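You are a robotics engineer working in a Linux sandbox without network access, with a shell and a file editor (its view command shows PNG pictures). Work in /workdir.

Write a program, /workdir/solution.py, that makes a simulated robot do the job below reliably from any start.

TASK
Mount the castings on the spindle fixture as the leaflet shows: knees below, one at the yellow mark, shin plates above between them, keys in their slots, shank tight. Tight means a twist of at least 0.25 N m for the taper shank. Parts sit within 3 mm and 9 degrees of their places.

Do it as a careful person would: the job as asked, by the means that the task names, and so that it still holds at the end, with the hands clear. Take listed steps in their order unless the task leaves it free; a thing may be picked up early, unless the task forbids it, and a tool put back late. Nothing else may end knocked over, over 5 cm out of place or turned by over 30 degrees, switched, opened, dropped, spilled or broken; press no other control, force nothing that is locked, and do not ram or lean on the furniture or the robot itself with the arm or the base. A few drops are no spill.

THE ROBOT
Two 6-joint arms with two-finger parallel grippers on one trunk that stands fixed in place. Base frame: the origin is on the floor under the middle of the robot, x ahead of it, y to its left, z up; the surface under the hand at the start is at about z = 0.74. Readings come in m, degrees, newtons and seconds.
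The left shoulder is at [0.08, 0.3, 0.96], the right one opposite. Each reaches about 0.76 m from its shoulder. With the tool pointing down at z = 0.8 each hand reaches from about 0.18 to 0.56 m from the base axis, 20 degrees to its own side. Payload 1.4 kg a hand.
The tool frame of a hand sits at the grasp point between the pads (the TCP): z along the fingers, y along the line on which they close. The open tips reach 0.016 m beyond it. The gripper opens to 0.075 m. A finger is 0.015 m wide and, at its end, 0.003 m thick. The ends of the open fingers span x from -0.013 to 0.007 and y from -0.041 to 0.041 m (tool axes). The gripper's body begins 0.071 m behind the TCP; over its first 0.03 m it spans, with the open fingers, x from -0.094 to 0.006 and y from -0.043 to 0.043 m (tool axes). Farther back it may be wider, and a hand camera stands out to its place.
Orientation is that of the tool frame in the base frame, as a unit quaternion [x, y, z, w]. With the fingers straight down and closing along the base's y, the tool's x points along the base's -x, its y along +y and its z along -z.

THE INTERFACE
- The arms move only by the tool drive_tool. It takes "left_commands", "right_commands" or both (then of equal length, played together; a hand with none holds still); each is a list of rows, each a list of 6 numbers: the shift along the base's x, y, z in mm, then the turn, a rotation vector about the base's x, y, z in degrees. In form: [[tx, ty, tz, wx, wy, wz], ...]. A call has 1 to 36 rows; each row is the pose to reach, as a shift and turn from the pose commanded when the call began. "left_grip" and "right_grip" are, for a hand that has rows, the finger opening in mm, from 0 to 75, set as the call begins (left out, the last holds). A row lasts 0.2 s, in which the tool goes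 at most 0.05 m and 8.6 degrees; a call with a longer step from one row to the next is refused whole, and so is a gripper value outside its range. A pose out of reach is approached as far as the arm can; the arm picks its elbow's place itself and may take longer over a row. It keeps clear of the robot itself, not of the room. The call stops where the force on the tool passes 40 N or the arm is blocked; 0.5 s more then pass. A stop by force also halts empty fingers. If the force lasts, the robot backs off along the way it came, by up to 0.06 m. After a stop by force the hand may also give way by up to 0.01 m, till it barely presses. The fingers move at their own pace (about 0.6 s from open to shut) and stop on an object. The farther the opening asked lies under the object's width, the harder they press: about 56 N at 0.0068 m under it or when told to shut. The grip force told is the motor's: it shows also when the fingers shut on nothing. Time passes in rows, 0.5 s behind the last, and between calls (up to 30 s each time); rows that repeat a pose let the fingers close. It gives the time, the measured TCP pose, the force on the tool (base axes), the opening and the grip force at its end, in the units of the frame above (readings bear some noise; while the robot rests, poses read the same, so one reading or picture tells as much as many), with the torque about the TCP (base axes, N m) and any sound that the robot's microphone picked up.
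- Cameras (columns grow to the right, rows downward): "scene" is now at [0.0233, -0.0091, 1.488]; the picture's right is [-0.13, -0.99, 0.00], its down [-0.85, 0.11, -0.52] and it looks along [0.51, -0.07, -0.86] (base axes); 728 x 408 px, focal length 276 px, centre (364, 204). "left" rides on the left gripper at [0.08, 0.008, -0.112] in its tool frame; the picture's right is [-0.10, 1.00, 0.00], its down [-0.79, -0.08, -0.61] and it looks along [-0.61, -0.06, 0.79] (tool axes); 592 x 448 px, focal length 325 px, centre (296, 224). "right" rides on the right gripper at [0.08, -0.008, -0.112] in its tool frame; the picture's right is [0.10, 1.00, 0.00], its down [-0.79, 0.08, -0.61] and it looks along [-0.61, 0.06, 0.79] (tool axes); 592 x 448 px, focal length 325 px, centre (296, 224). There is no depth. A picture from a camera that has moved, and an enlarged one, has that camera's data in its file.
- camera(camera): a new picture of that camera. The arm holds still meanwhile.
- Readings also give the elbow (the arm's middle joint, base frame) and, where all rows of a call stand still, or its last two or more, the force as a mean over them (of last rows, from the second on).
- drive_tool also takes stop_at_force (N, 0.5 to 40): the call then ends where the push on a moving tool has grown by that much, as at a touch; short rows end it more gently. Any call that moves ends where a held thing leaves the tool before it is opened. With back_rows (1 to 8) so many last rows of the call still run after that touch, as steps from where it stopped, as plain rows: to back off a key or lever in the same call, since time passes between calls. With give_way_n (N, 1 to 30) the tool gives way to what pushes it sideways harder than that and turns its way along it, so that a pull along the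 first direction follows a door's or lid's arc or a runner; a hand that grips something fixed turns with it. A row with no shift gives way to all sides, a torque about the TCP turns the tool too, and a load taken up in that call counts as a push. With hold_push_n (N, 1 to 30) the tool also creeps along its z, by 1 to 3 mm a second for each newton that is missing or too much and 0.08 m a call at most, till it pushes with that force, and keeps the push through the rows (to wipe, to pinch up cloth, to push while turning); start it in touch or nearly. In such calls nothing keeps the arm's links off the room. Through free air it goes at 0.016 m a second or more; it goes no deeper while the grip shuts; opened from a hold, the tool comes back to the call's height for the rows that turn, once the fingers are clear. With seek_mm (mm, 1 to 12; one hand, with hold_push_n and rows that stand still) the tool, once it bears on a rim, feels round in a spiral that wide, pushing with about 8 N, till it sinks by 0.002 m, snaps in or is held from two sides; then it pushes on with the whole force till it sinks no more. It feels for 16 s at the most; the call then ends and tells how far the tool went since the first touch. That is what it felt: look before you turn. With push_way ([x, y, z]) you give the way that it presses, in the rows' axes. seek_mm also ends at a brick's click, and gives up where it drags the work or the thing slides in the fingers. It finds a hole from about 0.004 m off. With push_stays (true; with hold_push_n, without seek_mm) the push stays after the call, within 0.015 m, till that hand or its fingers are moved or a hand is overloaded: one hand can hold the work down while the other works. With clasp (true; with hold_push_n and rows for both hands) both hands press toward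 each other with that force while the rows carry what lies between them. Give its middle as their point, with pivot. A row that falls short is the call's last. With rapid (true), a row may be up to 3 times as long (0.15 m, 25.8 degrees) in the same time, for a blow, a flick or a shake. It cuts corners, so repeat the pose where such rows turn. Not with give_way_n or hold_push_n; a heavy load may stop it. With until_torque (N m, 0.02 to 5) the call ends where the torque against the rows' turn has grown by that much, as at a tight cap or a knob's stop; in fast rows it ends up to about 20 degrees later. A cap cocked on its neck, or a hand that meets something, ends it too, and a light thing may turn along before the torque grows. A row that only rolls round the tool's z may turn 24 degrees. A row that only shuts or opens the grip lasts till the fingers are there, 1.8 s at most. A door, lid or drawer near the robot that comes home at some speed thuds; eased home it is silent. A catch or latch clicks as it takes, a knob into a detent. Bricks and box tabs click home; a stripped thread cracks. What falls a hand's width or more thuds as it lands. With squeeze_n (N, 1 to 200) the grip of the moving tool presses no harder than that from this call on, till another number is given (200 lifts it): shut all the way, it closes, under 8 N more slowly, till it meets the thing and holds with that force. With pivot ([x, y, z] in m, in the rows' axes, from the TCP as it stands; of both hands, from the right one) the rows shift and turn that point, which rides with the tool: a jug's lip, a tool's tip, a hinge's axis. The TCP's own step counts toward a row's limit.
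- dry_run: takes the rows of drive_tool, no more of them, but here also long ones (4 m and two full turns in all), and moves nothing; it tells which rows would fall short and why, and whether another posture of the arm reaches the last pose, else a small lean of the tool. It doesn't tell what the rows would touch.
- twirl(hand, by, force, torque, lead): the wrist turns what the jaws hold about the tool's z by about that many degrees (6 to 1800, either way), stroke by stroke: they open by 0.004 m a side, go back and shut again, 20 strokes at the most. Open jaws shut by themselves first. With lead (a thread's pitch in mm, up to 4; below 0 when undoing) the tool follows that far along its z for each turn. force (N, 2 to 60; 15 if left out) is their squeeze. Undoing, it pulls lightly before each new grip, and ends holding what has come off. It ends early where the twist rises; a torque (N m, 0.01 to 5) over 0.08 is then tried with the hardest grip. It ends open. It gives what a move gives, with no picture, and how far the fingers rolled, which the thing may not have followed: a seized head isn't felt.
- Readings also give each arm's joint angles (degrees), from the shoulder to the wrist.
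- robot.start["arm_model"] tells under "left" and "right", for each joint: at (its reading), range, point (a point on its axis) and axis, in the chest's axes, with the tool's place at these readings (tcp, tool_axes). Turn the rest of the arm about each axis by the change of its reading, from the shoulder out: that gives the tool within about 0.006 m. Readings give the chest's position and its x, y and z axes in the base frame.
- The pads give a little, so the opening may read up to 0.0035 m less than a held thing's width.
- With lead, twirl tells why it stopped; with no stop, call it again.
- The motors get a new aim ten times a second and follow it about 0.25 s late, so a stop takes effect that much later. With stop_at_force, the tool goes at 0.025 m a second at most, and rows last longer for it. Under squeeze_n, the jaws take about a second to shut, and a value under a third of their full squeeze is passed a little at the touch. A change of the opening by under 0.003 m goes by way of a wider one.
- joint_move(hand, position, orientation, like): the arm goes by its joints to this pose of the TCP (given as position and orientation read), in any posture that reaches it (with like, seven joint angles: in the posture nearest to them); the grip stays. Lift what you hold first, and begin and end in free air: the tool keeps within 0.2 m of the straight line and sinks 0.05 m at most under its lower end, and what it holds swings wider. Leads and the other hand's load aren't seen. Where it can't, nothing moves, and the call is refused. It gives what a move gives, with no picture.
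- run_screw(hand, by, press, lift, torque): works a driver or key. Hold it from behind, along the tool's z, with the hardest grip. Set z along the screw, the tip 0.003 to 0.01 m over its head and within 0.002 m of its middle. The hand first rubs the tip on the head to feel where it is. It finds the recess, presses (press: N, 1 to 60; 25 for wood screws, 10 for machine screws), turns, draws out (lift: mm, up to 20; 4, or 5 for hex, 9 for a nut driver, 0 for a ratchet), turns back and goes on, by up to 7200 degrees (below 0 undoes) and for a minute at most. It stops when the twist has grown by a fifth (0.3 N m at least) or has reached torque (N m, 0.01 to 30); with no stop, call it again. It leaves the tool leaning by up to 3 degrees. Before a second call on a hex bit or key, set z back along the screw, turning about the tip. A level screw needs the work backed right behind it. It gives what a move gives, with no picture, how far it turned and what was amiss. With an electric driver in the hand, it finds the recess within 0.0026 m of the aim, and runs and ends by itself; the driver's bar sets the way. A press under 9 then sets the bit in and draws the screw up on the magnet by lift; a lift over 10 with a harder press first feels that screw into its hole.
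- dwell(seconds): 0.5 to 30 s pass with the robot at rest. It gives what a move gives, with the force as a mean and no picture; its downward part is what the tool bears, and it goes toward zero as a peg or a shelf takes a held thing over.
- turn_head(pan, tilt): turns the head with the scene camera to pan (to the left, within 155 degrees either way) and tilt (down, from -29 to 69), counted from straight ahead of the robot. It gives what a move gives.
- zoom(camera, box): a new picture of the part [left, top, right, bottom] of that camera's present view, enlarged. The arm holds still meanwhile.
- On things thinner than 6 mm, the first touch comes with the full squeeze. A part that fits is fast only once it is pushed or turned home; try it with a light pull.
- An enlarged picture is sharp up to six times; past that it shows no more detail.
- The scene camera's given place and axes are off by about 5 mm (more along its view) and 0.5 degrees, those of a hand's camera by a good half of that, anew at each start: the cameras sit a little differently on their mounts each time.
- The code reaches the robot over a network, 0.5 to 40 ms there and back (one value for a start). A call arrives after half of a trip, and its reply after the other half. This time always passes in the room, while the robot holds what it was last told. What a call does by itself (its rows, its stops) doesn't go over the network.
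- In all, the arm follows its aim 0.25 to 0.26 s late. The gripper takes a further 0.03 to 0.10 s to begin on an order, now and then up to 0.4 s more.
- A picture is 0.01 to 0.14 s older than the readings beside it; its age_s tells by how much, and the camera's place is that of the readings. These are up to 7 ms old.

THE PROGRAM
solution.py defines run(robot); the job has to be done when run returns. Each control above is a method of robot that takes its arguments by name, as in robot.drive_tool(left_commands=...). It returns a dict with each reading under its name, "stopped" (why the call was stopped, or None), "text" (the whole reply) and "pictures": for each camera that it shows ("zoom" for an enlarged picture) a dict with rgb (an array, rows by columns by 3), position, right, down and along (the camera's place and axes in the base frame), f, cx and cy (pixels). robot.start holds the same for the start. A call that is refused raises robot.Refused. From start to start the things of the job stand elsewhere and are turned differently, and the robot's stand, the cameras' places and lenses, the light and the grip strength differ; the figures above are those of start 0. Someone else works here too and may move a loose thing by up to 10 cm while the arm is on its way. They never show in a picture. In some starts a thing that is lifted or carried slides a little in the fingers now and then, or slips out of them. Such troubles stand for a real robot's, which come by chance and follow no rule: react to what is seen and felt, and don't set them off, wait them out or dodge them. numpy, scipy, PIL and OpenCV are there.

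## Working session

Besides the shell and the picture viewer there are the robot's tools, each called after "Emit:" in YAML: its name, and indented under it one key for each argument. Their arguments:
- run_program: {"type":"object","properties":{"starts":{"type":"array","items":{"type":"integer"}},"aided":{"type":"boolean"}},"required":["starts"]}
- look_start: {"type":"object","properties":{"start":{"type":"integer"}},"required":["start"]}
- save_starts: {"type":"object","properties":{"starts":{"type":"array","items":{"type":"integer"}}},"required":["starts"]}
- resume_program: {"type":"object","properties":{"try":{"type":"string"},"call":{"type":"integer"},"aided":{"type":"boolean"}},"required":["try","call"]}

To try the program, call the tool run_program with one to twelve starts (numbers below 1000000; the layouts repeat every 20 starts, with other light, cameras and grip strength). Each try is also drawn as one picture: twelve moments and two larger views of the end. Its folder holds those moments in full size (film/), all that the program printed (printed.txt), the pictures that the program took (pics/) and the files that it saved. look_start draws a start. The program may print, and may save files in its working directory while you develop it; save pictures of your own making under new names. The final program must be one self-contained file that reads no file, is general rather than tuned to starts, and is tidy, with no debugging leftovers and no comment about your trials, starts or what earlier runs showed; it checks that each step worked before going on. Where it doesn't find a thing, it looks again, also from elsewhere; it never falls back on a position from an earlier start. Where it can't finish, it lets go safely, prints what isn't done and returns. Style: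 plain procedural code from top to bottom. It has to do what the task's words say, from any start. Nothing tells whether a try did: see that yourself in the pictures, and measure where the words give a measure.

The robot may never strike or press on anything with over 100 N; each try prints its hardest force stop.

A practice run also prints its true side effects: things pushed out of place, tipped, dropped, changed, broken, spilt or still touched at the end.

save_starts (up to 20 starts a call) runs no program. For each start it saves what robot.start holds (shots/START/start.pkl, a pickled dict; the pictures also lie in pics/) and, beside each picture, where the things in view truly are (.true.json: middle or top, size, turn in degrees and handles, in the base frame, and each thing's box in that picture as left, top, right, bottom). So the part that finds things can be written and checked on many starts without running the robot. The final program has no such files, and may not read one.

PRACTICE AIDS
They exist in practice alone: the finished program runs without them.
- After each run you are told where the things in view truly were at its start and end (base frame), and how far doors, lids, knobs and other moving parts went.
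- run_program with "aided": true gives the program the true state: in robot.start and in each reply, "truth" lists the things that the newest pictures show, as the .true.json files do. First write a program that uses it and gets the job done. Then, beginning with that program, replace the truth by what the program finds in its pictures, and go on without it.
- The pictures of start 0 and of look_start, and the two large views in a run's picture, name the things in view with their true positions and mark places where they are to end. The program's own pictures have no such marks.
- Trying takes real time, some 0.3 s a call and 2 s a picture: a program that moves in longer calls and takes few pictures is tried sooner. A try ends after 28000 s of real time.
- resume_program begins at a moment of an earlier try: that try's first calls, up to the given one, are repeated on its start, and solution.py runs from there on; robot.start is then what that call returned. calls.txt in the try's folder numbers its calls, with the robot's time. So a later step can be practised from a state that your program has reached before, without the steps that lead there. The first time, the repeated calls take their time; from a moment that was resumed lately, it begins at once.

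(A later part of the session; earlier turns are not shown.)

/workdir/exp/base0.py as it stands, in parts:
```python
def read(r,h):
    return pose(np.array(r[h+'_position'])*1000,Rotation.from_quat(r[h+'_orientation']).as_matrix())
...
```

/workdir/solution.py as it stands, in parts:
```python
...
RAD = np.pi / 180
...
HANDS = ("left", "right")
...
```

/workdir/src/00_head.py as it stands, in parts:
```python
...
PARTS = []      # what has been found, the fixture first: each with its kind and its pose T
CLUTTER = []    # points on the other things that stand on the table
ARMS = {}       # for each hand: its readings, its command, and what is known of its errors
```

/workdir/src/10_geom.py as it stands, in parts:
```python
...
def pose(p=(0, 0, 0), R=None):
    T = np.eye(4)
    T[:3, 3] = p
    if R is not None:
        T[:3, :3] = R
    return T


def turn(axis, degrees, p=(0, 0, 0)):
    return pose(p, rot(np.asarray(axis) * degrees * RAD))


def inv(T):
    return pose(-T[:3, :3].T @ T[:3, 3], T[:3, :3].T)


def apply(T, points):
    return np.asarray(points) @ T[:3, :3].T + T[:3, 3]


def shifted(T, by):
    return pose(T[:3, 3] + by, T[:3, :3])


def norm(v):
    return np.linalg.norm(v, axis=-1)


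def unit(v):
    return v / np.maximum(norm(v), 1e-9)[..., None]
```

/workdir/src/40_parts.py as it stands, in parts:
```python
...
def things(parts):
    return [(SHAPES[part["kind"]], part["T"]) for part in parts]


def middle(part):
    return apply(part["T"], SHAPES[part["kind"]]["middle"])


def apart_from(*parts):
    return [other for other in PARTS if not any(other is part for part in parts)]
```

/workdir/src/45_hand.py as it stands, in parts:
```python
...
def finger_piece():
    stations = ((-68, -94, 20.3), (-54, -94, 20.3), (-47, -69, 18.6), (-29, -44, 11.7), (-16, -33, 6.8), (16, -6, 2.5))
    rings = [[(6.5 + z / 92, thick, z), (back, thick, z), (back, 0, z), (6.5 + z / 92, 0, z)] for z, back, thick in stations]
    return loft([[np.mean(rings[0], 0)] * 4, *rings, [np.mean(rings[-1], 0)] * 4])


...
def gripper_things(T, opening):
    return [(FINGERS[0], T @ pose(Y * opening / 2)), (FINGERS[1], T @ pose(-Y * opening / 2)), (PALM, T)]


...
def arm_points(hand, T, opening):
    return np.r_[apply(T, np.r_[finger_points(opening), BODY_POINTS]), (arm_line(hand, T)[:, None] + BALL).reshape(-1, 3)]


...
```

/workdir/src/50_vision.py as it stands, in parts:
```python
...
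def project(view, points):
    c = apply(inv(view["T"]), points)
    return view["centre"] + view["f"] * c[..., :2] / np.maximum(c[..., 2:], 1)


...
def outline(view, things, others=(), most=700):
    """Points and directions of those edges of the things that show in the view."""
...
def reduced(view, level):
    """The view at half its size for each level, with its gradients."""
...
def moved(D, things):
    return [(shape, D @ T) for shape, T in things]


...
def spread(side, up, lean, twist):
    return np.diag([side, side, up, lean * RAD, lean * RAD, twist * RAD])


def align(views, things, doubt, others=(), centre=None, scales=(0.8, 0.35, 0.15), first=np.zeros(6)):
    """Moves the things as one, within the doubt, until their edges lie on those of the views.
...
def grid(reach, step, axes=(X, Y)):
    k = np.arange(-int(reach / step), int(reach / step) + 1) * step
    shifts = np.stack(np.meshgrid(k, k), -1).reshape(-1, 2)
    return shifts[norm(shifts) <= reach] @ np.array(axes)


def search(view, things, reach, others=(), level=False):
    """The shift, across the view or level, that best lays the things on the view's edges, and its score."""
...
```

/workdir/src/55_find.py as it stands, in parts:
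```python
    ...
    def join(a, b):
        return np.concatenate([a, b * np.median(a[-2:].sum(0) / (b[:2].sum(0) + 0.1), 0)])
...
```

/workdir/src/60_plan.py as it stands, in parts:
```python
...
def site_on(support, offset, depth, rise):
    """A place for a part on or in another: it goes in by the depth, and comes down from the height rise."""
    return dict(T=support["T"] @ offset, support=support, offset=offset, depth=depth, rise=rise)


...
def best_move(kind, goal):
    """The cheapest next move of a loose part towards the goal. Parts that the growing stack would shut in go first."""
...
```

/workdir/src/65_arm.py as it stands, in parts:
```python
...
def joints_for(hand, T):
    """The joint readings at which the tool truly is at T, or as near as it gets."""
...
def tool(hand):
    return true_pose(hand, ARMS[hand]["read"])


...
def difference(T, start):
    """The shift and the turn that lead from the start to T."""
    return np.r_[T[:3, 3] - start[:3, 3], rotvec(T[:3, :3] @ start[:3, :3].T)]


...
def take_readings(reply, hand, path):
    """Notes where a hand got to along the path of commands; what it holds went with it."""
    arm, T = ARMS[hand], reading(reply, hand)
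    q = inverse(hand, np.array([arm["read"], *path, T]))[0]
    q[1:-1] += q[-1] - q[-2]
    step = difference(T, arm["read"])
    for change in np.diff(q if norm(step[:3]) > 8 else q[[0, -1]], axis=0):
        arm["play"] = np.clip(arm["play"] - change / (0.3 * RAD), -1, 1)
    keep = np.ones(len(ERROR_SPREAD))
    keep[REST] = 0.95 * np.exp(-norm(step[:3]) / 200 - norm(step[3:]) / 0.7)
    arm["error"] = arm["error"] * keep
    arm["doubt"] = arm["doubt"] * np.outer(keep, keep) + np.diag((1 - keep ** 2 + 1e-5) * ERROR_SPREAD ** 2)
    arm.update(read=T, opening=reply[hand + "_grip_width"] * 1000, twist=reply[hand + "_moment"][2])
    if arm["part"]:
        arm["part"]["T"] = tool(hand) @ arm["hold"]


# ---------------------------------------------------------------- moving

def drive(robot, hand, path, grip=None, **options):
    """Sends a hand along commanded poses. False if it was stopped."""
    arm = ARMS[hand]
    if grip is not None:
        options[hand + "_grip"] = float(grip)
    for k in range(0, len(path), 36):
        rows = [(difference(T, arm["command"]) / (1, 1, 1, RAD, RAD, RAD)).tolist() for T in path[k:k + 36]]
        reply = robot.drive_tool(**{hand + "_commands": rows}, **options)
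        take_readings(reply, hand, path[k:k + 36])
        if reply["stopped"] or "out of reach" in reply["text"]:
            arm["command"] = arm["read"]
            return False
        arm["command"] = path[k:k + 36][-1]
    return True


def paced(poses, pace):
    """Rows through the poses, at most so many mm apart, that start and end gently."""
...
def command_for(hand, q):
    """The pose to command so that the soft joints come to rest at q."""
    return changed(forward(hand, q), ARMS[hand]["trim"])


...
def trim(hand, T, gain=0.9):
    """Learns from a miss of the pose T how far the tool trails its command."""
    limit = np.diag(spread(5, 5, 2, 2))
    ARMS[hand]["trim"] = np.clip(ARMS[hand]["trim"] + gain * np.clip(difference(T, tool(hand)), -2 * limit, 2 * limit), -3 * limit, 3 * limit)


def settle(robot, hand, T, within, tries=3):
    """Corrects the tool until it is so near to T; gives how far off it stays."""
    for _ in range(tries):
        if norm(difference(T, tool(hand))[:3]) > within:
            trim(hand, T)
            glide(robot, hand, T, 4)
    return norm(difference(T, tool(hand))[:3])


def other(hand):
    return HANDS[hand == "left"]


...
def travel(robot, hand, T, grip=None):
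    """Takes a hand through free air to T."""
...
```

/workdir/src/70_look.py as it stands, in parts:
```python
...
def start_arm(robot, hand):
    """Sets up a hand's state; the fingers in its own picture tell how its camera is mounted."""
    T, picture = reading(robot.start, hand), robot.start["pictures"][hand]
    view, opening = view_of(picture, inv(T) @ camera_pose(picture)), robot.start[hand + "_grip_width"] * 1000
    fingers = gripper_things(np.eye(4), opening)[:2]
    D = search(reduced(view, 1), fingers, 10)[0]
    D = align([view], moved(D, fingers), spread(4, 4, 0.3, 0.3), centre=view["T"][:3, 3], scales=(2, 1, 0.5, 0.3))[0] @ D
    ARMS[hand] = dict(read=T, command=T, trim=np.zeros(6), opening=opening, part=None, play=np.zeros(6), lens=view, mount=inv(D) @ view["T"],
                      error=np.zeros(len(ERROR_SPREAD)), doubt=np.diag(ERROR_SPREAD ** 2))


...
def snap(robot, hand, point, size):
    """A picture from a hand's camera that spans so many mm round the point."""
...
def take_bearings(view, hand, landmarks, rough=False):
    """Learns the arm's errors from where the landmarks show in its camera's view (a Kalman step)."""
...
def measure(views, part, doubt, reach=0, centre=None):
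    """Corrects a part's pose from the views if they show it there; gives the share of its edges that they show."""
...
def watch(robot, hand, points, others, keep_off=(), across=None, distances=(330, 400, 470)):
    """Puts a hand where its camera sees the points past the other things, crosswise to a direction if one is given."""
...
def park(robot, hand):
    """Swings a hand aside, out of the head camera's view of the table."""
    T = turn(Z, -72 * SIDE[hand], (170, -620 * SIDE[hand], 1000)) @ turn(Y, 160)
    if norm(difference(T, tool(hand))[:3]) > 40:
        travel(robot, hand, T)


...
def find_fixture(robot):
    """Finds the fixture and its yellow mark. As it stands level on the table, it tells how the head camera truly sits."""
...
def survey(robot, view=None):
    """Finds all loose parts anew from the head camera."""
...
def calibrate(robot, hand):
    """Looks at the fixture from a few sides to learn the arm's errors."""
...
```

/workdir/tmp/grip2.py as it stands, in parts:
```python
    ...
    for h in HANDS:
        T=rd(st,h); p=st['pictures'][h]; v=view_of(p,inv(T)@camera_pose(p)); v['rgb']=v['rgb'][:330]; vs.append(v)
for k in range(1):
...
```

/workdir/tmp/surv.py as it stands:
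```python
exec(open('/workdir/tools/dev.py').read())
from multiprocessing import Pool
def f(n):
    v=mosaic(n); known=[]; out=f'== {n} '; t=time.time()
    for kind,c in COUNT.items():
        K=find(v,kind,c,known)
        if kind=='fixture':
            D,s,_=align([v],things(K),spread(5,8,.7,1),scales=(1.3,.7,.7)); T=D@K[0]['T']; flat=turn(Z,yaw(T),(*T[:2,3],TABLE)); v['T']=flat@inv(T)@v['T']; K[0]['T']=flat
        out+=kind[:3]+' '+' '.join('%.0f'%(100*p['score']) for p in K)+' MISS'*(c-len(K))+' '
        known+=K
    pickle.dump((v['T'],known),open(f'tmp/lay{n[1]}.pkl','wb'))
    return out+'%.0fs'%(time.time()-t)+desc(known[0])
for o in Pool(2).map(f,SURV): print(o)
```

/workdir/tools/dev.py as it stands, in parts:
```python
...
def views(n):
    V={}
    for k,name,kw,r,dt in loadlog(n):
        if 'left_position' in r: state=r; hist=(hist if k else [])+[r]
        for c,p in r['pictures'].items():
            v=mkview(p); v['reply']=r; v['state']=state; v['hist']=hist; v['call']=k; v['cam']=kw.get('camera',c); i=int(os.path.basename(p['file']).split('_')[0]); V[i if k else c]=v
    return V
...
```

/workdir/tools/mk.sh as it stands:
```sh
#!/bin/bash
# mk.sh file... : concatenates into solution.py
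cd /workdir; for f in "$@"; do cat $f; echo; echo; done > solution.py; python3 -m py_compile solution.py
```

```bash
cd /workdir && python3 - <<'EOF'
import re
def sub(f,a,b):
    s=open(f).read(); assert s.count(a)==1,(f,a,s.count(a)); open(f,'w').write(s.replace(a,b))
sub('src/45_hand.py','''    stations = ((-68, -94, 20.3), (-54, -94, 20.3), (-47, -69, 18.6), (-29, -44, 11.7), (-16, -33, 6.8), (16, -6, 2.5))
    rings = [[(6.5 + z / 92, thick, z), (back, thick, z), (back, 0, z), (6.5 + z / 92, 0, z)] for z, back, thick in stations]
''','''    stations = ((-68, 5.8, -94, 23.5, 3), (-54, 5.9, -94, 23.5, 3), (-50, 6, -75, 23.3, 3), (-29, 6.2, -44, 14.25, 1.8),
                (-13, 6.35, -30, 7.3, 1), (-2, 6.5, -19.5, 5.2, 0.1), (13, 6.65, -6, 2.4, 0), (16, 4.6, -4, 0.8, 0))
    rings = [[(front, thick, z), (back, thick, z), (back, inner, z), (front, 0, z)] for z, front, back, thick, inner in stations]
''')
sub('src/70_look.py','''    fingers = gripper_things(np.eye(4), opening)[:2]
    D = search(reduced(view, 1), fingers, 10)[0]
    D = align([view], moved(D, fingers), spread(4, 4, 0.3, 0.3), centre=view["T"][:3, 3], scales=(2, 1, 0.5, 0.3))[0] @ D
''','''    fingers, upper, fits = gripper_things(np.eye(4), opening)[:2], dict(view, rgb=view["rgb"][:330], levels={}), []
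    for depth in (-10, -5, 0, 5, 10):
        D = pose(depth * view["T"][:3, 2])
        D = search(reduced(upper, 1), moved(D, fingers), 12)[0] @ D
        E, share, _ = align([upper], moved(D, fingers), spread(4, 4, 0.05, 0.05), scales=(1.2, 0.6, 0.3, 0.3))
        fits.append((share, E @ D))
    share, D = max(fits, key=lambda fit: fit[0])
    log("mount", hand, share, D[:3, 3])
''')
EOF
cat > tools/ed.py <<'EOF'
def sub(f,a,b):
    import glob
    f=glob.glob('/workdir/src/'+f+'*')[0] if '/' not in f else f
    s=open(f).read(); assert s.count(a)==1,(f,a,s.count(a)); open(f,'w').write(s.replace(a,b))
def fn(f,name,new):
    "replace (or append) a top-level function"
    import glob,re
    f=glob.glob('/workdir/src/'+f+'*')[0]
    s=open(f).read(); m=re.search(r'^(@.*\n)?def '+name+r'\(.*?(?=\n\n\n|\n*\Z)',s,re.S|re.M) if 0 else re.search(r'^def '+name+r'\(.*?(?=\n\n\n|\n*\Z)',s,re.S|re.M)
    s=s[:m.start()]+new.strip('\n')+s[m.end():] if m else s.rstrip('\n')+'\n\n\n'+new.strip('\n')+'\n'
    open(f,'w').write(re.sub(r'\n{4,}','\n\n\n',s))
EOF
cat >> tools/dev.py <<'EOF'
VERB=[0]
def log(*a,**k):
    if VERB[0]: print(*[round(x,2) if isinstance(x,float) else x for x in a])
EOF
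cat > tmp/t.py <<'EOF'
exec(open('/workdir/tools/dev.py').read())
R=[]
def log(*a,**k): R.append([a[2],*a[3]])
class Ro: pass
t=time.time()
for s in range(20):
    r=Ro(); r.start=pickle.load(open(f'shots/{s}/start.pkl','rb'))
    for h in HANDS: start_arm(r,h)
R=np.array(R); print(R.mean(0),R.std(0),R.min(0),R.max(0),time.time()-t); print(R[:,0])
EOF
timeout 200 python3 tmp/t.py; timeout 500 python3 tmp/surv.py
```

```text
[ 0.65  0.13  0.4  -0.45] [0.02 2.8  1.97 3.27] [ 0.58 -5.44 -5.51 -8.27] [0.69 7.47 5.8  5.94] 3.018235445022583
[0.69 0.66 0.68 0.67 0.63 0.63 0.63 0.67 0.68 0.65 0.64 0.64 0.66 0.68 0.67 0.61 0.65 0.65 0.65 0.65 0.66 0.67 0.64 0.63 0.67 0.64 0.58 0.64 0.64 0.63 0.67 0.66 0.68
 0.6  0.66 0.63 0.68 0.68 0.67 0.66]
== (9, 0) fix 74 tra 56 dec 76 75 fla 87 sha 90 col 90 spa 89 shi 73 71 66 kne 64 61 MISS bus 74 72 68 67 66 65 16s(499,-99,837 y0 t0)0.74
== (9, 1) fix 71 tra 53 dec 79 75 fla 82 sha 87 col 90 spa 80 shi 73 71 68 kne 67 61 61 bus 73 72 70 68 67 67 12s(497,51,837 y0 t0)0.71
== (9, 2) fix 73 tra 56 dec 80 77 fla 84 sha 91 col 90 spa 90 shi 75 73 63 kne 67 65 MISS bus 75 72 68 67 67 65 15s(552,-109,837 y-0 t0)0.73
== (9, 3) fix 74 tra 49 dec 77 75 fla 84 sha 89 col 90 spa 80 shi 74 69 65 kne 69 65 MISS bus 77 75 75 75 75 74 15s(503,-2,837 y0 t0)0.74
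== (9, 4) fix 73 tra 50 dec 78 77 fla 86 sha 88 col 90 spa 85 shi 72 71 68 kne 67 67 63 bus 80 78 78 74 72 71 9s(508,98,837 y0 t0)0.73
== (9, 5) fix 73 tra 52 dec 80 77 fla 85 sha 88 col 87 spa 90 shi 72 68 65 kne 62 60 MISS bus 81 76 72 70 63 63 25s(454,-99,837 y0 t0)0.73
== (9, 6) fix 71 tra 52 dec 79 78 fla 86 sha 87 col 90 spa 89 shi 74 73 68 kne 67 62 59 bus 78 73 73 68 67 65 13s(515,-50,837 y0 t0)0.71
== (9, 7) fix 73 tra 53 dec 81 78 fla 82 sha 87 col 90 spa 89 shi 70 69 67 kne 68 67 67 bus 73 68 62 61 59 65 13s(556,-145,837 y0 t0)0.73
== (9, 8) fix 70 tra 51 dec 77 76 fla 90 sha 87 col 89 spa 78 shi 67 66 66 kne 66 66 64 bus 76 72 70 69 69 53 13s(506,1,837 y0 t0)0.70
== (9, 9) fix 75 tra 56 dec 83 80 fla 88 sha 89 col 91 spa 85 shi 76 76 70 kne 67 65 62 bus 80 76 72 71 71 69 10s(493,-48,837 y-0 t0)0.75
== (9, 10) fix 72 tra 53 dec 79 78 fla 82 sha 86 col 71 spa 90 shi 69 67 64 kne 64 MISS MISS bus 75 71 68 68 68 66 17s(502,-100,837 y0 t0)0.72
== (9, 11) fix 74 tra 51 dec 80 78 fla 85 sha 89 col 91 spa 84 shi 74 74 69 kne 64 64 64 bus 78 76 72 71 69 70 13s(557,-70,837 y-1 t0)0.74
== (10, 13) fix 74 tra 52 dec 80 78 fla 81 sha 88 col 89 spa 83 shi 72 71 62 kne 64 59 MISS bus 79 76 74 73 71 69 17s(509,3,837 y-0 t0)0.74
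== (10, 15) fix 75 tra 59 dec 83 80 fla 86 sha 89 col 90 spa 91 shi 76 75 75 kne 67 63 MISS bus 77 75 72 70 69 67 17s(501,1,837 y0 t0)0.75
== (10, 16) fix 74 tra 53 dec 80 80 fla 86 sha 88 col 89 spa 91 shi 75 72 67 kne 67 65 MISS bus 85 75 74 73 70 69 18s(508,-49,837 y0 t0)0.74
== (10, 17) fix 76 tra 49 dec 80 79 fla 86 sha 90 col 91 spa 90 shi 74 74 73 kne 66 65 64 bus 80 80 79 78 71 49 15s(457,-93,837 y1 t0)0.76
```

```bash
cd /workdir && cat > src/80_act.py <<'EOF'
# ---------------------------------------------------------------- picking and placing

def set_grip(robot, hand, opening, **options):
    drive(robot, hand, [ARMS[hand]["command"]], opening, **options)


def look(robot, hands, point, leaving_out=None):
    """Views of the point from the hands' cameras, set right on the parts around it."""
    views = [snap(robot, hand, point, 200) for hand in hands]
    for view, hand in zip(views, hands):
        near_stack = norm(point[:2] - PARTS[0]["T"][:2, 3]) < 90
        take_bearings(view, hand, [part for part in apart_from(leaving_out) if part.get("mounted") or not near_stack])
    return views


def pick(robot, move):
    """Grasps the part and lifts it."""
    hand, part, arm = move["hand"], move["part"], ARMS[move["hand"]]
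    grasp = inv(part["T"]) @ move["start"] @ move["G"]
    hover = shifted(part["T"] @ grasp, 45 * Z)
    travel(robot, hand, hover, move["opening"])
    trim(hand, hover)
    if not measure(look(robot, [hand], middle(part)), part, spread(4, 0.5, 0.5, 8), 8):
        part["lost"] = True
        return False
    T = part["T"] @ grasp
    glide(robot, hand, [shifted(T, 35 * Z), T], 10)
    log("pick off", settle(robot, hand, T, 1.5), difference(T, tool(hand))[:3])
    set_grip(robot, hand, 0)
    log("width", arm["opening"], move["width"])
    if not -5 < arm["opening"] - move["width"] < 3:
        set_grip(robot, hand, move["opening"])
        glide(robot, hand, [shifted(T, 45 * Z)], 10)
        part["lost"] = True
        return False
    arm.update(part=part, hold=inv(move["G"]), width=arm["opening"])
    glide(robot, hand, [shifted(T, 45 * Z)], 8)
    return arm["part"] is part


def in_hand(T):
    """How far a part may have shifted and turned between the fingers of the tool at T."""
    return block_diag(T[:3, :3], T[:3, :3]) @ np.diag([3, 1, 3, 1.5 * RAD, 6 * RAD, 1.5 * RAD])


def spiral(radius, pitch, step):
    """Level shifts that wind outwards."""
    angles = np.sqrt(np.arange(1, np.pi * radius ** 2 / pitch / step) * 4 * np.pi * step / pitch)
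    return (angles * pitch / 2 / np.pi)[:, None] * np.c_[np.cos(angles), np.sin(angles), 0 * angles]


def place(robot, move):
    """Brings the held part over its site, lines it up by sight, and lets it in."""
    hand, part, site, arm = move["placer"], move["part"], move["site"], ARMS[move["placer"]]
    support, depth = site["support"], site["depth"]
    seat = inv(support["T"]) @ move["end"] if support else move["end"]

    def above(height):
        return shifted((support["T"] @ seat if support else seat) @ inv(arm["hold"]), height * Z)

    def height():
        return difference(tool(hand), above(0))[2]

    def line_up(reach):
        views = look(robot, HANDS if support else [hand], part["T"][:3, 3] - 10 * Z, part)
        if support and support is not PARTS[0]:
            measure(views, support, spread(0.7, 0.3, 0.3, 1))
        seen = measure(views, part, in_hand(tool(hand)), reach, tool(hand)[:3, 3])
        arm["hold"] = inv(tool(hand)) @ part["T"]
        log("off", difference(tool(hand), above(0)) / (1, 1, 1, RAD, RAD, RAD))
        return seen

    travel(robot, hand, above(site["rise"]))
    if not arm["part"]:
        return False
    trim(hand, above(site["rise"]))
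    glide(robot, hand, [above(depth + 10)], 8)
    settle(robot, hand, above(depth + 10), 2, 1)
    line_up(6)
    for attempt in range(4):
        if support:
            glide(robot, hand, [above(depth + 4)], 4)
            settle(robot, hand, above(depth + 4), 1.5, 1)
            line_up(0)
            glide(robot, hand, [above(depth + 3)], 4)
            log("settled", settle(robot, hand, above(depth + 3), 0.7, 3), difference(tool(hand), above(0)) / (1, 1, 1, RAD, RAD, RAD))
        glide(robot, hand, [above(depth - 8 if support else -2)], 3)
        log("down", difference(tool(hand), above(0)) / (1, 1, 1, RAD, RAD, RAD))
        if support and height() > depth - 3:
            glide(robot, hand, [shifted(above(depth - 8), by) for by in spiral(5, 1.5, 2)] + [above(depth - 8)], 2.5)
            log("spiral", difference(tool(hand), above(0)) / (1, 1, 1, RAD, RAD, RAD))
        if support and height() < depth - 3:
            glide(robot, hand, [above(-4)], 3 + depth / 20)
            log("home", difference(tool(hand), above(0)) / (1, 1, 1, RAD, RAD, RAD))
        if height() < 2.5 or not arm["part"]:
            break
    if not arm["part"]:
        return False
    T = above(0)
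    glide(robot, hand, [T], 4)
    arm["part"] = None
    set_grip(robot, hand, min(arm["width"] + 14, 75))
    glide(robot, hand, [shifted(T, 40 * Z)], 10)
    part["T"] = wanted = T @ arm["hold"]
    if not measure(look(robot, HANDS if support else [hand], middle(part), part), part, spread(1.5, 1.5, 1.5, 4), 5):
        part["lost"] = True
        return False
    off = difference(part["T"], wanted)
    log("PLACED", part["kind"], off[:3], off[3:] / RAD)
    return norm(off[:3]) < 2.5 and norm(off[3:]) < 7 * RAD


def carry_out(robot, move):
    """One move: the free hand goes to watch the site, while the other one picks the part and places it."""
    hand, site = move["placer"], move["site"]
    start, end = move["start"] @ move["G"], move["end"] @ move["G"]
    room = [arm_points(hand, shifted(T, up * Z), 75) for T in (start, end) for up in (0, 60, site["rise"] + 20)]
    room.append(arm_points(hand, tool(hand), 75))
    lens = end @ ARMS[hand]["mount"]
    points = apply(move["end"], grid(10, 10) + (site["depth"] + 3) * Z)
    held = shifted(end, (site["depth"] + 5) * Z)
    watch(robot, other(hand), np.r_[points, points + 15 * Z], things(apart_from(move["part"])) + gripper_things(held, move["width"]), room,
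          unit(move["end"][:3, 3] - lens[:3, 3]))
    return pick(robot, move) and place(robot, move)
EOF
cat > src/90_main.py <<'EOF'
# ---------------------------------------------------------------- the job

ORDER = ["deck", *["bush"] * 3, *["knee"] * 3, "spacer", "deck", *["bush"] * 3, *["shin"] * 3, "collar", "flange", "shank"]
SPINDLE_TOP = 192.2


def next_site():
    """Where the next part of the leaflet goes. The far pockets of a deck are filled first."""
    step, fixture = len(STACK), PARTS[0]
    kind, upper = ORDER[step], step > ORDER.index("spacer")
    if kind == "bush":
        deck = [part for part in STACK if part["kind"] == "deck"][-1]
        sites = [site_on(deck, turn(Z, a) @ turn(Z, 180, (POCKET_RADIUS, 0, 3.8)), 13.7, 35) for a in (0, 120, 240)]
        free = [site for site in sites if all(norm(site["T"][:3, 3] - part["T"][:3, 3]) > 10 for part in STACK)]
        return max(free, key=lambda site: site["T"][0, 3])
    if kind in CASTINGS:
        bush = STACK[step - 3]
        outward = bush["T"][:3, 0] @ (bush["T"][:3, 3] - fixture["T"][:3, 3]) > 0
        return site_on(bush, turn(Z, 180 * outward, (0, 0, 11.2)), 22.8, 45)
    z = dict(deck=118 if upper else 28, spacer=53, collar=143, flange=165, shank=190)[kind]
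    return site_on(fixture, turn(Z, 0 if upper else 60, z * Z), SPINDLE_TOP - z, SPINDLE_TOP + 13 - z)


def mount_next(robot):
    """Brings the next part to its site, by way of stops if need be."""
    kind = ORDER[len(STACK)]
    for _ in range(8):
        checkpoint(robot)
        if any(part.get("lost") for part in PARTS):
            survey(robot)
        site = next_site()
        move = best_move(kind, site)
        if move is None:
            return False
        log("MOVE", len(STACK), kind, move["hand"], "goal" if move["site"] is site else "stop", move["cost"], move["grasp"], middle(move["part"]), "tilt", np.arccos(-(move["end"] @ move["G"])[2, 2]) / RAD)
        if carry_out(robot, move) and move["site"] is site:
            move["part"]["mounted"] = True
            STACK.append(move["part"])
            return True
    return False


def prepare(robot):
    for hand in HANDS:
        start_arm(robot, hand)
    view = find_fixture(robot)
    if view:
        survey(robot, view)
        for hand in HANDS:
            calibrate(robot, hand)
    return view is not None


def run(robot):
    cv2.setNumThreads(1)
    if not prepare(robot):
        print("Nothing is done: the fixture wasn't found.")
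        return
    while len(STACK) < len(ORDER) and mount_next(robot):
        pass
    for hand in HANDS:
        park(robot, hand)
    if len(STACK) < len(ORDER):
        print("Not mounted:", ", ".join(ORDER[len(STACK):]))
EOF
cat > exp/devrun.py <<'EOF'
# development wrapper: logs, checkpoints, resume
import pickle, time as _time, traceback, os
np.set_printoptions(precision=1,suppress=True,linewidth=170)
class Halt(Exception): pass
class Rec:
    def __init__(s,robot,n):
        s.r=robot; s.start=robot.start; s.Refused=robot.Refused; s.f=open('log.pkl','wb'); s.n=n; s.t=robot.start.get('time_s',0); s.put('start',{},robot.start,0); s.last=robot.start; s.truth=None
    def put(s,name,kw,out,dt):
        o=dict(out); o['pictures']={k:{a:b for a,b in v.items() if a!='rgb'} for k,v in out.get('pictures',{}).items()}
        pickle.dump((s.n,name,kw,o,dt),s.f); s.f.flush()
    def __getattr__(s,name):
        def call(**kw):
            t=_time.time(); s.n+=1; out=getattr(s.r,name)(**kw); s.put(name,kw,out,_time.time()-t); s.t=out.get('time_s',s.t)
            if 'left_position' in out: s.last=out
            if out.get('truth'): s.truth=out['truth']
            if out['stopped'] or 'out of reach' in out['text'] or 'ound' in out['text']: log('!!',name,out['stopped'],[l for l in out['text'].split('\n') if not l.startswith(('left_','right_','chest','time','head'))])
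            return out
        return call
_R=[None]; _LOG=open('log.txt','w'); _N=[0]
def _draw(v,th,others,crop,size=300):
    P,W=outline(v,th,others,1500); px=project(v,P); im=np.clip(v['rgb'][:,:,::-1],0,255).astype('u1')
    if crop is not None:
        q=project(v,crop); c=(q.min(0)+q.max(0))/2; h=(q.max(0)-q.min(0)).max()/2*1.6; s=size/2/h
        im=cv2.warpAffine(im,np.array([[s,0,size/2-s*c[0]],[0,s,size/2-s*c[1]]]),(size,size),flags=cv2.INTER_CUBIC); px=(px-c)*s+size/2
    im=im.copy()
    for u,w in px.round().astype(int):
        if 0<=w<im.shape[0] and 0<=u<im.shape[1]: im[w,u]=(0,255,0)
    return im
def log(*a,views=None,part=None,D=np.eye(4)):
    tag=''
    if views:
        _N[0]+=1; tag=' #%d'%_N[0]
        pickle.dump(dict(views=[dict(v,rgb=cv2.imencode('.jpg',np.clip(v['rgb'],0,255).astype('u1'),[1,97])[1],levels={},hands=[([k for k,s in enumerate((*FINGERS,PALM,CAMERA)) if s is h[0]][0],h[1]) for h in v['hands']]) for v in views],
            parts=[dict(kind=p['kind'],T=p['T'],mounted=p.get('mounted')) for p in PARTS],part=[k for k,p in enumerate(PARTS) if p is part],D=D),open('v%d.pkl'%_N[0],'wb'))
    line=' '.join(str(round(float(x),2)) if isinstance(x,(float,np.floating)) else ' '.join(str(x).split()) for x in a)
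    print(_R[0].n,'%.0f'%_R[0].t,line+tag,file=_LOG,flush=True)
def checkpoint(robot):
    for h in HANDS: ARMS[h]['lens']['levels']={}
    pickle.dump((PARTS,CLUTTER,ARMS,STACK,robot.start),open('state%d.pkl'%robot.n,'wb')); log('checkpoint')
    _N.append(0)
    if len(STACK)>=UNTIL or len(_N)>MOVES+1 or os.path.exists('/workdir/STOP'): raise Halt
_run,_prepare=run,prepare
def prepare(robot):
    if not RESUME: return _prepare(robot)
    P,C,A,S,robot.start=pickle.load(open(RESUME[0],'rb')); PARTS[:]=P; CLUTTER[:]=C; ARMS.update(A); STACK[:]=S
    return True
def run(robot):
    _R[0]=Rec(robot,RESUME[1] if RESUME else 0); t=_time.time()
    try: _run(_R[0])
    except Halt: pass
    except Exception: log(traceback.format_exc()); print(traceback.format_exc()[-900:])
    log('END',len(STACK),'real',_time.time()-t,'cpu',_time.process_time()); print('stack',len(STACK))
EOF
cat > tools/b.sh <<'EOF'
#!/bin/bash
# b.sh UNTIL MOVES [rundir call] : dev build
cd /workdir; R=None; [ -n "$3" ] && R="('/workdir/runs/$3/state$4.pkl',$4)"
echo "UNTIL,MOVES,RESUME=$1,$2,$R" > tmp/cfg.py; rm -f STOP
tools/mk.sh src/*.py tmp/cfg.py exp/devrun.py $5
EOF
chmod +x tools/b.sh
python3 - <<'EOF'
exec(open('/workdir/tools/ed.py').read())
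sub('00','CLUTTER = []','STACK = []      # the parts that are mounted, in the order of the leaflet\nCLUTTER = []')
fn('65','glide','''
def glide(robot, hand, poses, pace, grip=None, **options):
    """Takes the tool straight from pose to pose, by so many mm a row."""
    commands = [command_for(hand, joints_for(hand, T)) for T in poses]
    return drive(robot, hand, paced([ARMS[hand]["command"], *commands], pace), grip, **options)
''')
sub('65','glide(robot, hand, T, 4)','glide(robot, hand, [T], 4)')
sub('65','''    if arm["part"]:
        arm["part"]["T"] = tool(hand) @ arm["hold"]
''','''    if arm["part"]:
        arm["part"]["T"] = tool(hand) @ arm["hold"]
        if arm["opening"] < 3:
            arm["part"]["lost"], arm["part"] = True, None
''')
EOF
tools/b.sh 2 3
```

```text
(no output)
```

Emit:
run_program:
  starts: [17]
  aided: true

```text
start 17: the program ran to its end; ended at 213 s after 129 calls; force stops 7, the hardest at 40 N; side effects: none; picture: runs/011_start17/film.png
truly, at the start (base frame, m): star deck middle [0.466, -0.274, 0.752], turned 108.0 degrees; socket bush middle [0.331, 0.119, 0.757], turned -111.0 degrees; small knee casting middle [0.548, 0.263, 0.781], turned -97.0 degrees; socket bush middle [0.386, 0.132, 0.757], turned 103.0 degrees; small knee casting middle [0.551, 0.178, 0.781], turned -89.0 degrees; socket bush middle [0.552, -0.037, 0.757], turned -26.0 degrees; small knee casting middle [0.554, 0.093, 0.781], turned -81.0 degrees; star deck middle [0.53, -0.535, 0.752], turned 52.0 degrees; socket bush middle [0.356, 0.317, 0.757], turned -159.0 degrees; small shin plate middle [0.468, 0.26, 0.77], turned -97.0 degrees; socket bush middle [0.47, 0.017, 0.757], turned 77.0 degrees; small shin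 plate middle [0.471, 0.175, 0.77], turned -89.0 degrees; socket bush middle [0.303, 0.359, 0.757], turned -44.0 degrees; small shin plate middle [0.474, 0.09, 0.77], turned -81.0 degrees; spacer tube middle [0.314, -0.185, 0.772], turned 127.0 degrees; collar middle [0.301, -0.307, 0.751], turned -14.0 degrees
truly, at the end (base frame, m): star deck middle [0.455, -0.111, 0.782], turned 33.0 degrees; socket bush middle [0.331, 0.119, 0.757], turned -111.0 degrees; small knee casting middle [0.548, 0.263, 0.781], turned -97.0 degrees; socket bush middle [0.386, 0.132, 0.757], turned 103.0 degrees; small knee casting middle [0.551, 0.178, 0.781], turned -89.0 degrees; socket bush middle [0.485, -0.157, 0.791], turned 33.0 degrees; small knee casting middle [0.554, 0.093, 0.781], turned -81.0 degrees; star deck middle [0.53, -0.535, 0.752], turned 52.0 degrees; socket bush middle [0.356, 0.317, 0.757], turned -159.0 degrees; small shin plate middle [0.468, 0.26, 0.77], turned -97.0 degrees; socket bush middle [0.47, 0.017, 0.757], turned 77.0 degrees; small shin plate middle [0.471, 0.175, 0.77], turned -89.0 degrees; socket bush middle [0.303, 0.359, 0.757], turned -44.0 degrees; small shin plate middle [0.474, 0.09, 0.77], turned -81.0 degrees; spacer tube middle [0.314, -0.185, 0.772], turned 127.0 degrees; collar middle [0.301, -0.307, 0.751], turned -14.0 degrees
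stack 2
```

```bash
cd /workdir && cut -c1-260 runs/011_start17/log.txt
```

```text
0 0 mount left 0.66 [ 1.3 -3.6 -0.7]
0 0 mount right 0.63 [-0.8 -0. 1.3]
1 1 travel left [ 170. 620. 1000.] lack 0.0
2 5 travel right [ 170. -620. 1000.] lack 0.0
9 8 survey [] #1
9 8 travel left [ 456.2 31.3 1003.4] lack 0.0
11 24 bearings left 0.73 [ -5.5 -13.4 2. ] [-0.5 -1.3 -2.7] reach 120.32
11 24 bearings left 0.63 [ 0.9 -0.1 -0.5] [ 0.2 -0.1 0. ] reach 136.49
11 24 travel left [ 368.4 -5.5 1003.4] lack 0.0
13 27 bearings left 0.66 [2.3 0.8 1.2] [-0.4 -0.3 0.3] reach 26.73
13 27 bearings left 0.64 [ 0.5 -0.1 -1.1] [ 0.2 -0.1 0.1] reach 27.93
13 27 travel left [380.8 67.9 963.6] lack 0.0
15 29 bearings left 0.59 [ 0.6 1.5 -2.2] [0.2 0. 0.1] reach 16.31
15 29 travel left [ 170. 620. 1000.] lack 0.0
16 34 travel right [ 419.4 -211.8 1003.4] lack 0.0
18 39 bearings right 0.77 [-11. -4. -2.9] [-0.2 0. 2. ] reach 122.11
18 39 bearings right 0.63 [ 0.2 0.3 -1.1] [-0.3 0.1 -0.1] reach 132.43
18 39 travel right [ 346.4 -150.6 1003.4] lack 0.0
20 41 bearings right 0.71 [2.1 0.3 2. ] [ 0.6 -0.2 -0.1] reach 18.95
20 41 bearings right 0.61 [ 0.7 -0.2 -1.5] [-0.3 0.1 -0.2] reach 21.58
20 41 travel right [ 336.6 -224.4 963.6] lack 0.0
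22 43 bearings right 0.57 [ 2.5 -1.7 -0.3] [-0.2 0.3 -0.3] reach 15.03
22 43 travel right [ 170. -620. 1000.] lack 0.0
23 47 checkpoint
23 47 MOVE 0 deck right goal 2.68 (np.int64(1), np.int64(23)) [ 476.9 -268.6 750.9] tilt 45.0
23 47 watch left 2.66 10.37
23 47 travel left [ 456.8 79.4 1056.9] lack 0.0
24 53 travel right [ 456. -313. 798.7] lack 0.0
26 58 bearings right 0.56 [-1.5 -0.7 0.6] [-0. -0.4 -0.2] reach 13.37
26 58 measure deck 0.72 [ 0.2 1.6 -0.5] [ 0.2 -0. 0.1] #2
29 62 pick off 1.27 [-0.7 -0.1 -1.1]
30 63 width 17.8 17.8
31 65 travel right [416. -93.5 960.6] lack 0.0
36 73 bearings left 0.77 [1.2 0.5 0. ] [ 0. -0.4 0.2] reach 8.98
36 73 bearings right 0.65 [ 0.8 -0.8 1.2] [ 0.1 0. -0.1] reach 8.86
36 73 measure deck 0.62 [-1.6 0.2 -0.9] [-0.2 0.4 0.1] #3
36 73 off [ 3.7 8.1 168.8 1.4 -1.8 -0.1]
40 76 bearings left 0.76 [ 0.1 -0. 0.1] [ 0. -0. 0.1] reach 4.0
40 76 bearings right 0.69 [-0.8 0.6 0.2] [ 0.3 0.1 -0.2] reach 5.4
40 76 measure deck 0.64 [-0.1 -0. 0.1] [ 0.1 0. -0.1] #4
40 76 off [ 0.1 -0.2 163.4 -0.1 -0.2 -0.1]
44 80 settled 0.93 [ 0.1 -0.4 168. 0.1 0.2 -0.1]
45 82 down [ 1.2 -0.1 161.8 0.3 0. -0.1]
46 87 spiral [ 0.1 0.4 156.9 0.2 0.5 -0.2]
47 91 home [ 1.9 1.1 9.2 0.9 -1.5 0.2]
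48 94 !! drive_tool stopped in row 12 (right hand): the force on the tool passed its limit at 40 N (the readings are from after the stop); the commanded pose is now the measured one ["right joints allow a turn about the tool's z of: [90.0, -150.0]", 'stops so 
49 96 !! drive_tool stopped in row 11 (right hand): the force on the tool passed its limit at 40 N (the readings are from after the stop); the commanded pose is now the measured one ["right joints allow a turn about the tool's z of: [90.0, -150.0]", 'stops so 
51 96 bearings left 0.66 [ 0.6 -0. -0.7] [-0.1 0.1 0.2] reach 3.83
51 96 bearings right 0.62 [-1.3 4.2 1.1] [ 0.1 -0. -0. ] reach 8.14
51 96 measure deck 0.69 [1. 0. 0.1] [-1. -1.5 -0.3] #5
51 96 off [ 2.4 -0.1 9.7 0.4 1.1 0.3]
52 99 !! drive_tool stopped in row 12 (right hand): the force on the tool passed its limit at 40 N (the readings are from after the stop); the commanded pose is now the measured one ["right joints allow a turn about the tool's z of: [90.0, -150.0]", 'stops so 
53 102 !! drive_tool stopped in row 11 (right hand): the force on the tool passed its limit at 40 N (the readings are from after the stop); the commanded pose is now the measured one ["right joints allow a turn about the tool's z of: [90.0, -150.0]", 'stops so
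54 104 !! drive_tool stopped in row 11 (right hand): the force on the tool passed its limit at 40 N (the readings are from after the stop); the commanded pose is now the measured one ["right joints allow a turn about the tool's z of: [90.0, -150.0]", 'stops so
55 107 !! drive_tool stopped in row 11 (right hand): the force on the tool passed its limit at 40 N (the readings are from after the stop); the commanded pose is now the measured one ["right joints allow a turn about the tool's z of: [90.0, -150.0]", 'stops so
55 107 settled 155.83 [ 2.1 0.3 11.4 0.4 3.8 0.3]
56 110 !! drive_tool stopped in row 14 (right hand): the force on the tool passed its limit at 40 N (the readings are from after the stop); the commanded pose is now the measured one ["right joints allow a turn about the tool's z of: [90.0, -150.0]", 'stops so
56 110 down [ 2.3 0.4 11.8 0.2 4. 0. ]
57 111 home [ 1.4 0.6 9.7 -0.5 -4.8 -1.2]
62 122 bearings left 0.68 [0. 0.3 0.1] [-0. -0.1 0. ] reach 3.64
62 122 bearings right 0.73 [ 0.2 -1.5 0.2] [-0. 0.1 -0.2] reach 5.44
62 122 measure deck 0.62 [-2.6 -1.1 -0.8] [1. 4.4 0.2] #6
62 122 off [ -3.3 0.2 172.8 0.8 3.6 0.1]
66 127 settled 0.54 [ -0.3 -0.3 167.5 -0. -0.3 -0.1]
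67 128 down [ -0. -0.3 156.6 0.2 -0.2 -0. ]
68 132 home [-0.4 -1.4 0.5 0.2 -0.5 -0.4]
73 135 bearings left 0.8 [ 0.1 0. -0.1] [-0.1 0.1 0.2] reach 3.51
73 135 bearings right 0.74 [-0.1 -0.2 -0.5] [ 0.1 0.3 -0.3] reach 5.29
73 135 measure deck 0.67 [ 1.8 -0.1 0.1] [-0. -0.3 0.6] #7
73 135 PLACED deck [1.8 0.1 0.2] [-0. -0.3 0.6]
73 135 checkpoint
73 135 MOVE 1 bush right goal 0.48 (np.int64(1), np.int64(63)) [560.7 -28.3 756.7] tilt 40.28
73 135 watch left 3.06 10.26
73 135 travel left [441.3 147.3 958.5] lack 0.0
74 139 travel right [555.8 -26.1 816.5] lack 0.27
76 143 bearings right 0.7 [-0.6 -1.3 -3.7] [-0.3 0.2 0. ] reach 9.11
76 143 measure bush 0.75 [-0.9 0.4 0.1] [-0.1 -0.1 -0.4] #8
79 147 pick off 1.21 [-0.9 0.6 0.5]
80 148 width 18.7 19
81 150 travel right [ 489.5 -154.8 838.9] lack 0.07
85 156 bearings left 0.46 [-2. -1.2 -0.6] [ 0.4 0.5 -0.5] reach 9.04
85 156 bearings right 0.52 [-0.6 -0.2 -0. ] [0.2 0. 0.2] reach 5.03
85 156 measure deck 0.6 [-0.8 -0.3 -0.1] [-0.1 0.1 -0.3] #9
85 156 measure bush 0.63 [-1.7 -0.8 0.9] [-0.3 0.6 1.2] #10
85 156 off [-0.5 1.5 24.5 -0.4 0.5 1.7]
89 159 bearings left 0.58 [ 0.2 -0.5 -0.2] [ 0. -0.1 -0.1] reach 3.39
89 159 bearings right 0.55 [-0.7 -0.4 0.6] [-0.1 0.1 0.2] reach 3.13
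89 159 measure deck 0.65 [-0.3 0.2 -0. ] [-0.1 0. 0.2] #11
89 159 measure bush 0.66 [-0.2 -0.3 0.2] [ 0.1 -0.6 -0.5] #12
89 159 off [-2. -1.4 14.6 0.3 -0.6 -0.9]
92 162 settled 0.51 [ 0.3 0.1 17.1 -0. -0. -0.1]
93 164 down [ 1.5 1.9 11.7 0.2 -0.1 0.2]
94 169 spiral [ 2.4 1.6 12.3 0.1 -0.4 0.1]
98 172 bearings left 0.52 [0.1 0.2 0.2] [0.1 0. 0.2] reach 2.83
98 172 bearings right 0.54 [ 0.1 -1.3 0.9] [ 0. -0.1 0.2] reach 3.88
98 172 measure deck 0.63 [-0.3 -0. 0.1] [-0.3 -0.2 1.3] #13
98 172 measure bush 0.68 [-0.5 -0.3 0.2] [-0. 0.1 0.1] #14
98 172 off [-3.4 -0. 15.5 0. 0.8 -1.3]
102 175 settled 2.52 [ 1.9 0.2 18.3 0. -0.4 0.2]
103 177 down [ 5.5 1.1 13. 0.6 -1.5 0.1]
104 182 spiral [10.1 0.1 13.1 0.5 -2.4 -0.5]
108 185 bearings left 0.57 [ 0. -0.5 -0.1] [ 0. -0.1 -0.1] reach 2.5
108 185 bearings right 0.62 [-0.4 1. 0.4] [-0.1 0. -0.4] reach 3.84
108 185 measure deck 0.63 [-0.1 0.3 -0.1] [ 0.1 -0.1 -0.6] #15
108 185 measure bush 0.69 [-0. -0. -0.] [-0.2 0.2 -0.3] #16
108 185 off [ 2.4 -1.2 17.2 -0.1 0.2 0.6]
112 189 settled 0.58 [-0.2 0.2 17.2 -0. -0.1 -0.1]
113 190 down [ 2.9 1. 12.8 0.2 -1.2 -0.3]
114 196 spiral [ 7.5 2.2 13.3 0.5 -2. -0.3]
118 198 bearings left 0.62 [-0.1 -0.4 -0.2] [-0. 0. 0.] reach 2.26
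118 198 bearings right 0.61 [ 0.4 -1.4 0.4] [-0. -0. 0.2] reach 3.8
118 198 measure deck 0.65 [-0.1 -0.1 0. ] [0. 0.2 0.2] #17
118 198 measure bush 0.68 [0.3 0.1 0. ] [ 0.1 -0.2 -0. ] #18
118 198 off [-0.5 1.3 17.4 0.1 -0.4 -0.9]
122 202 settled 0.6 [ 0.3 -0.4 16.4 0.1 0.2 -0.2]
123 203 down [ 1.3 1. 11.7 0.3 -0.2 -0.1]
124 209 spiral [ 2.4 0.7 12.1 0.3 -0.3 -0.2]
129 213 bearings left 0.51 [-0.1 -0.1 -0.1] [0. 0. 0.] reach 2.08
129 213 bearings right 0.62 [0.1 0.2 0.2] [ 0. -0.1 0.8] reach 3.9
129 213 measure bush 0.69 [ 1.3 0.8 -0.4] [0. 0.3 0.7] #19
129 213 PLACED bush [ 1.2 0.8 -0.4] [0. 0.3 0.7]
129 213 checkpoint
129 213 END 2 real 225.08 cpu 20.07
```

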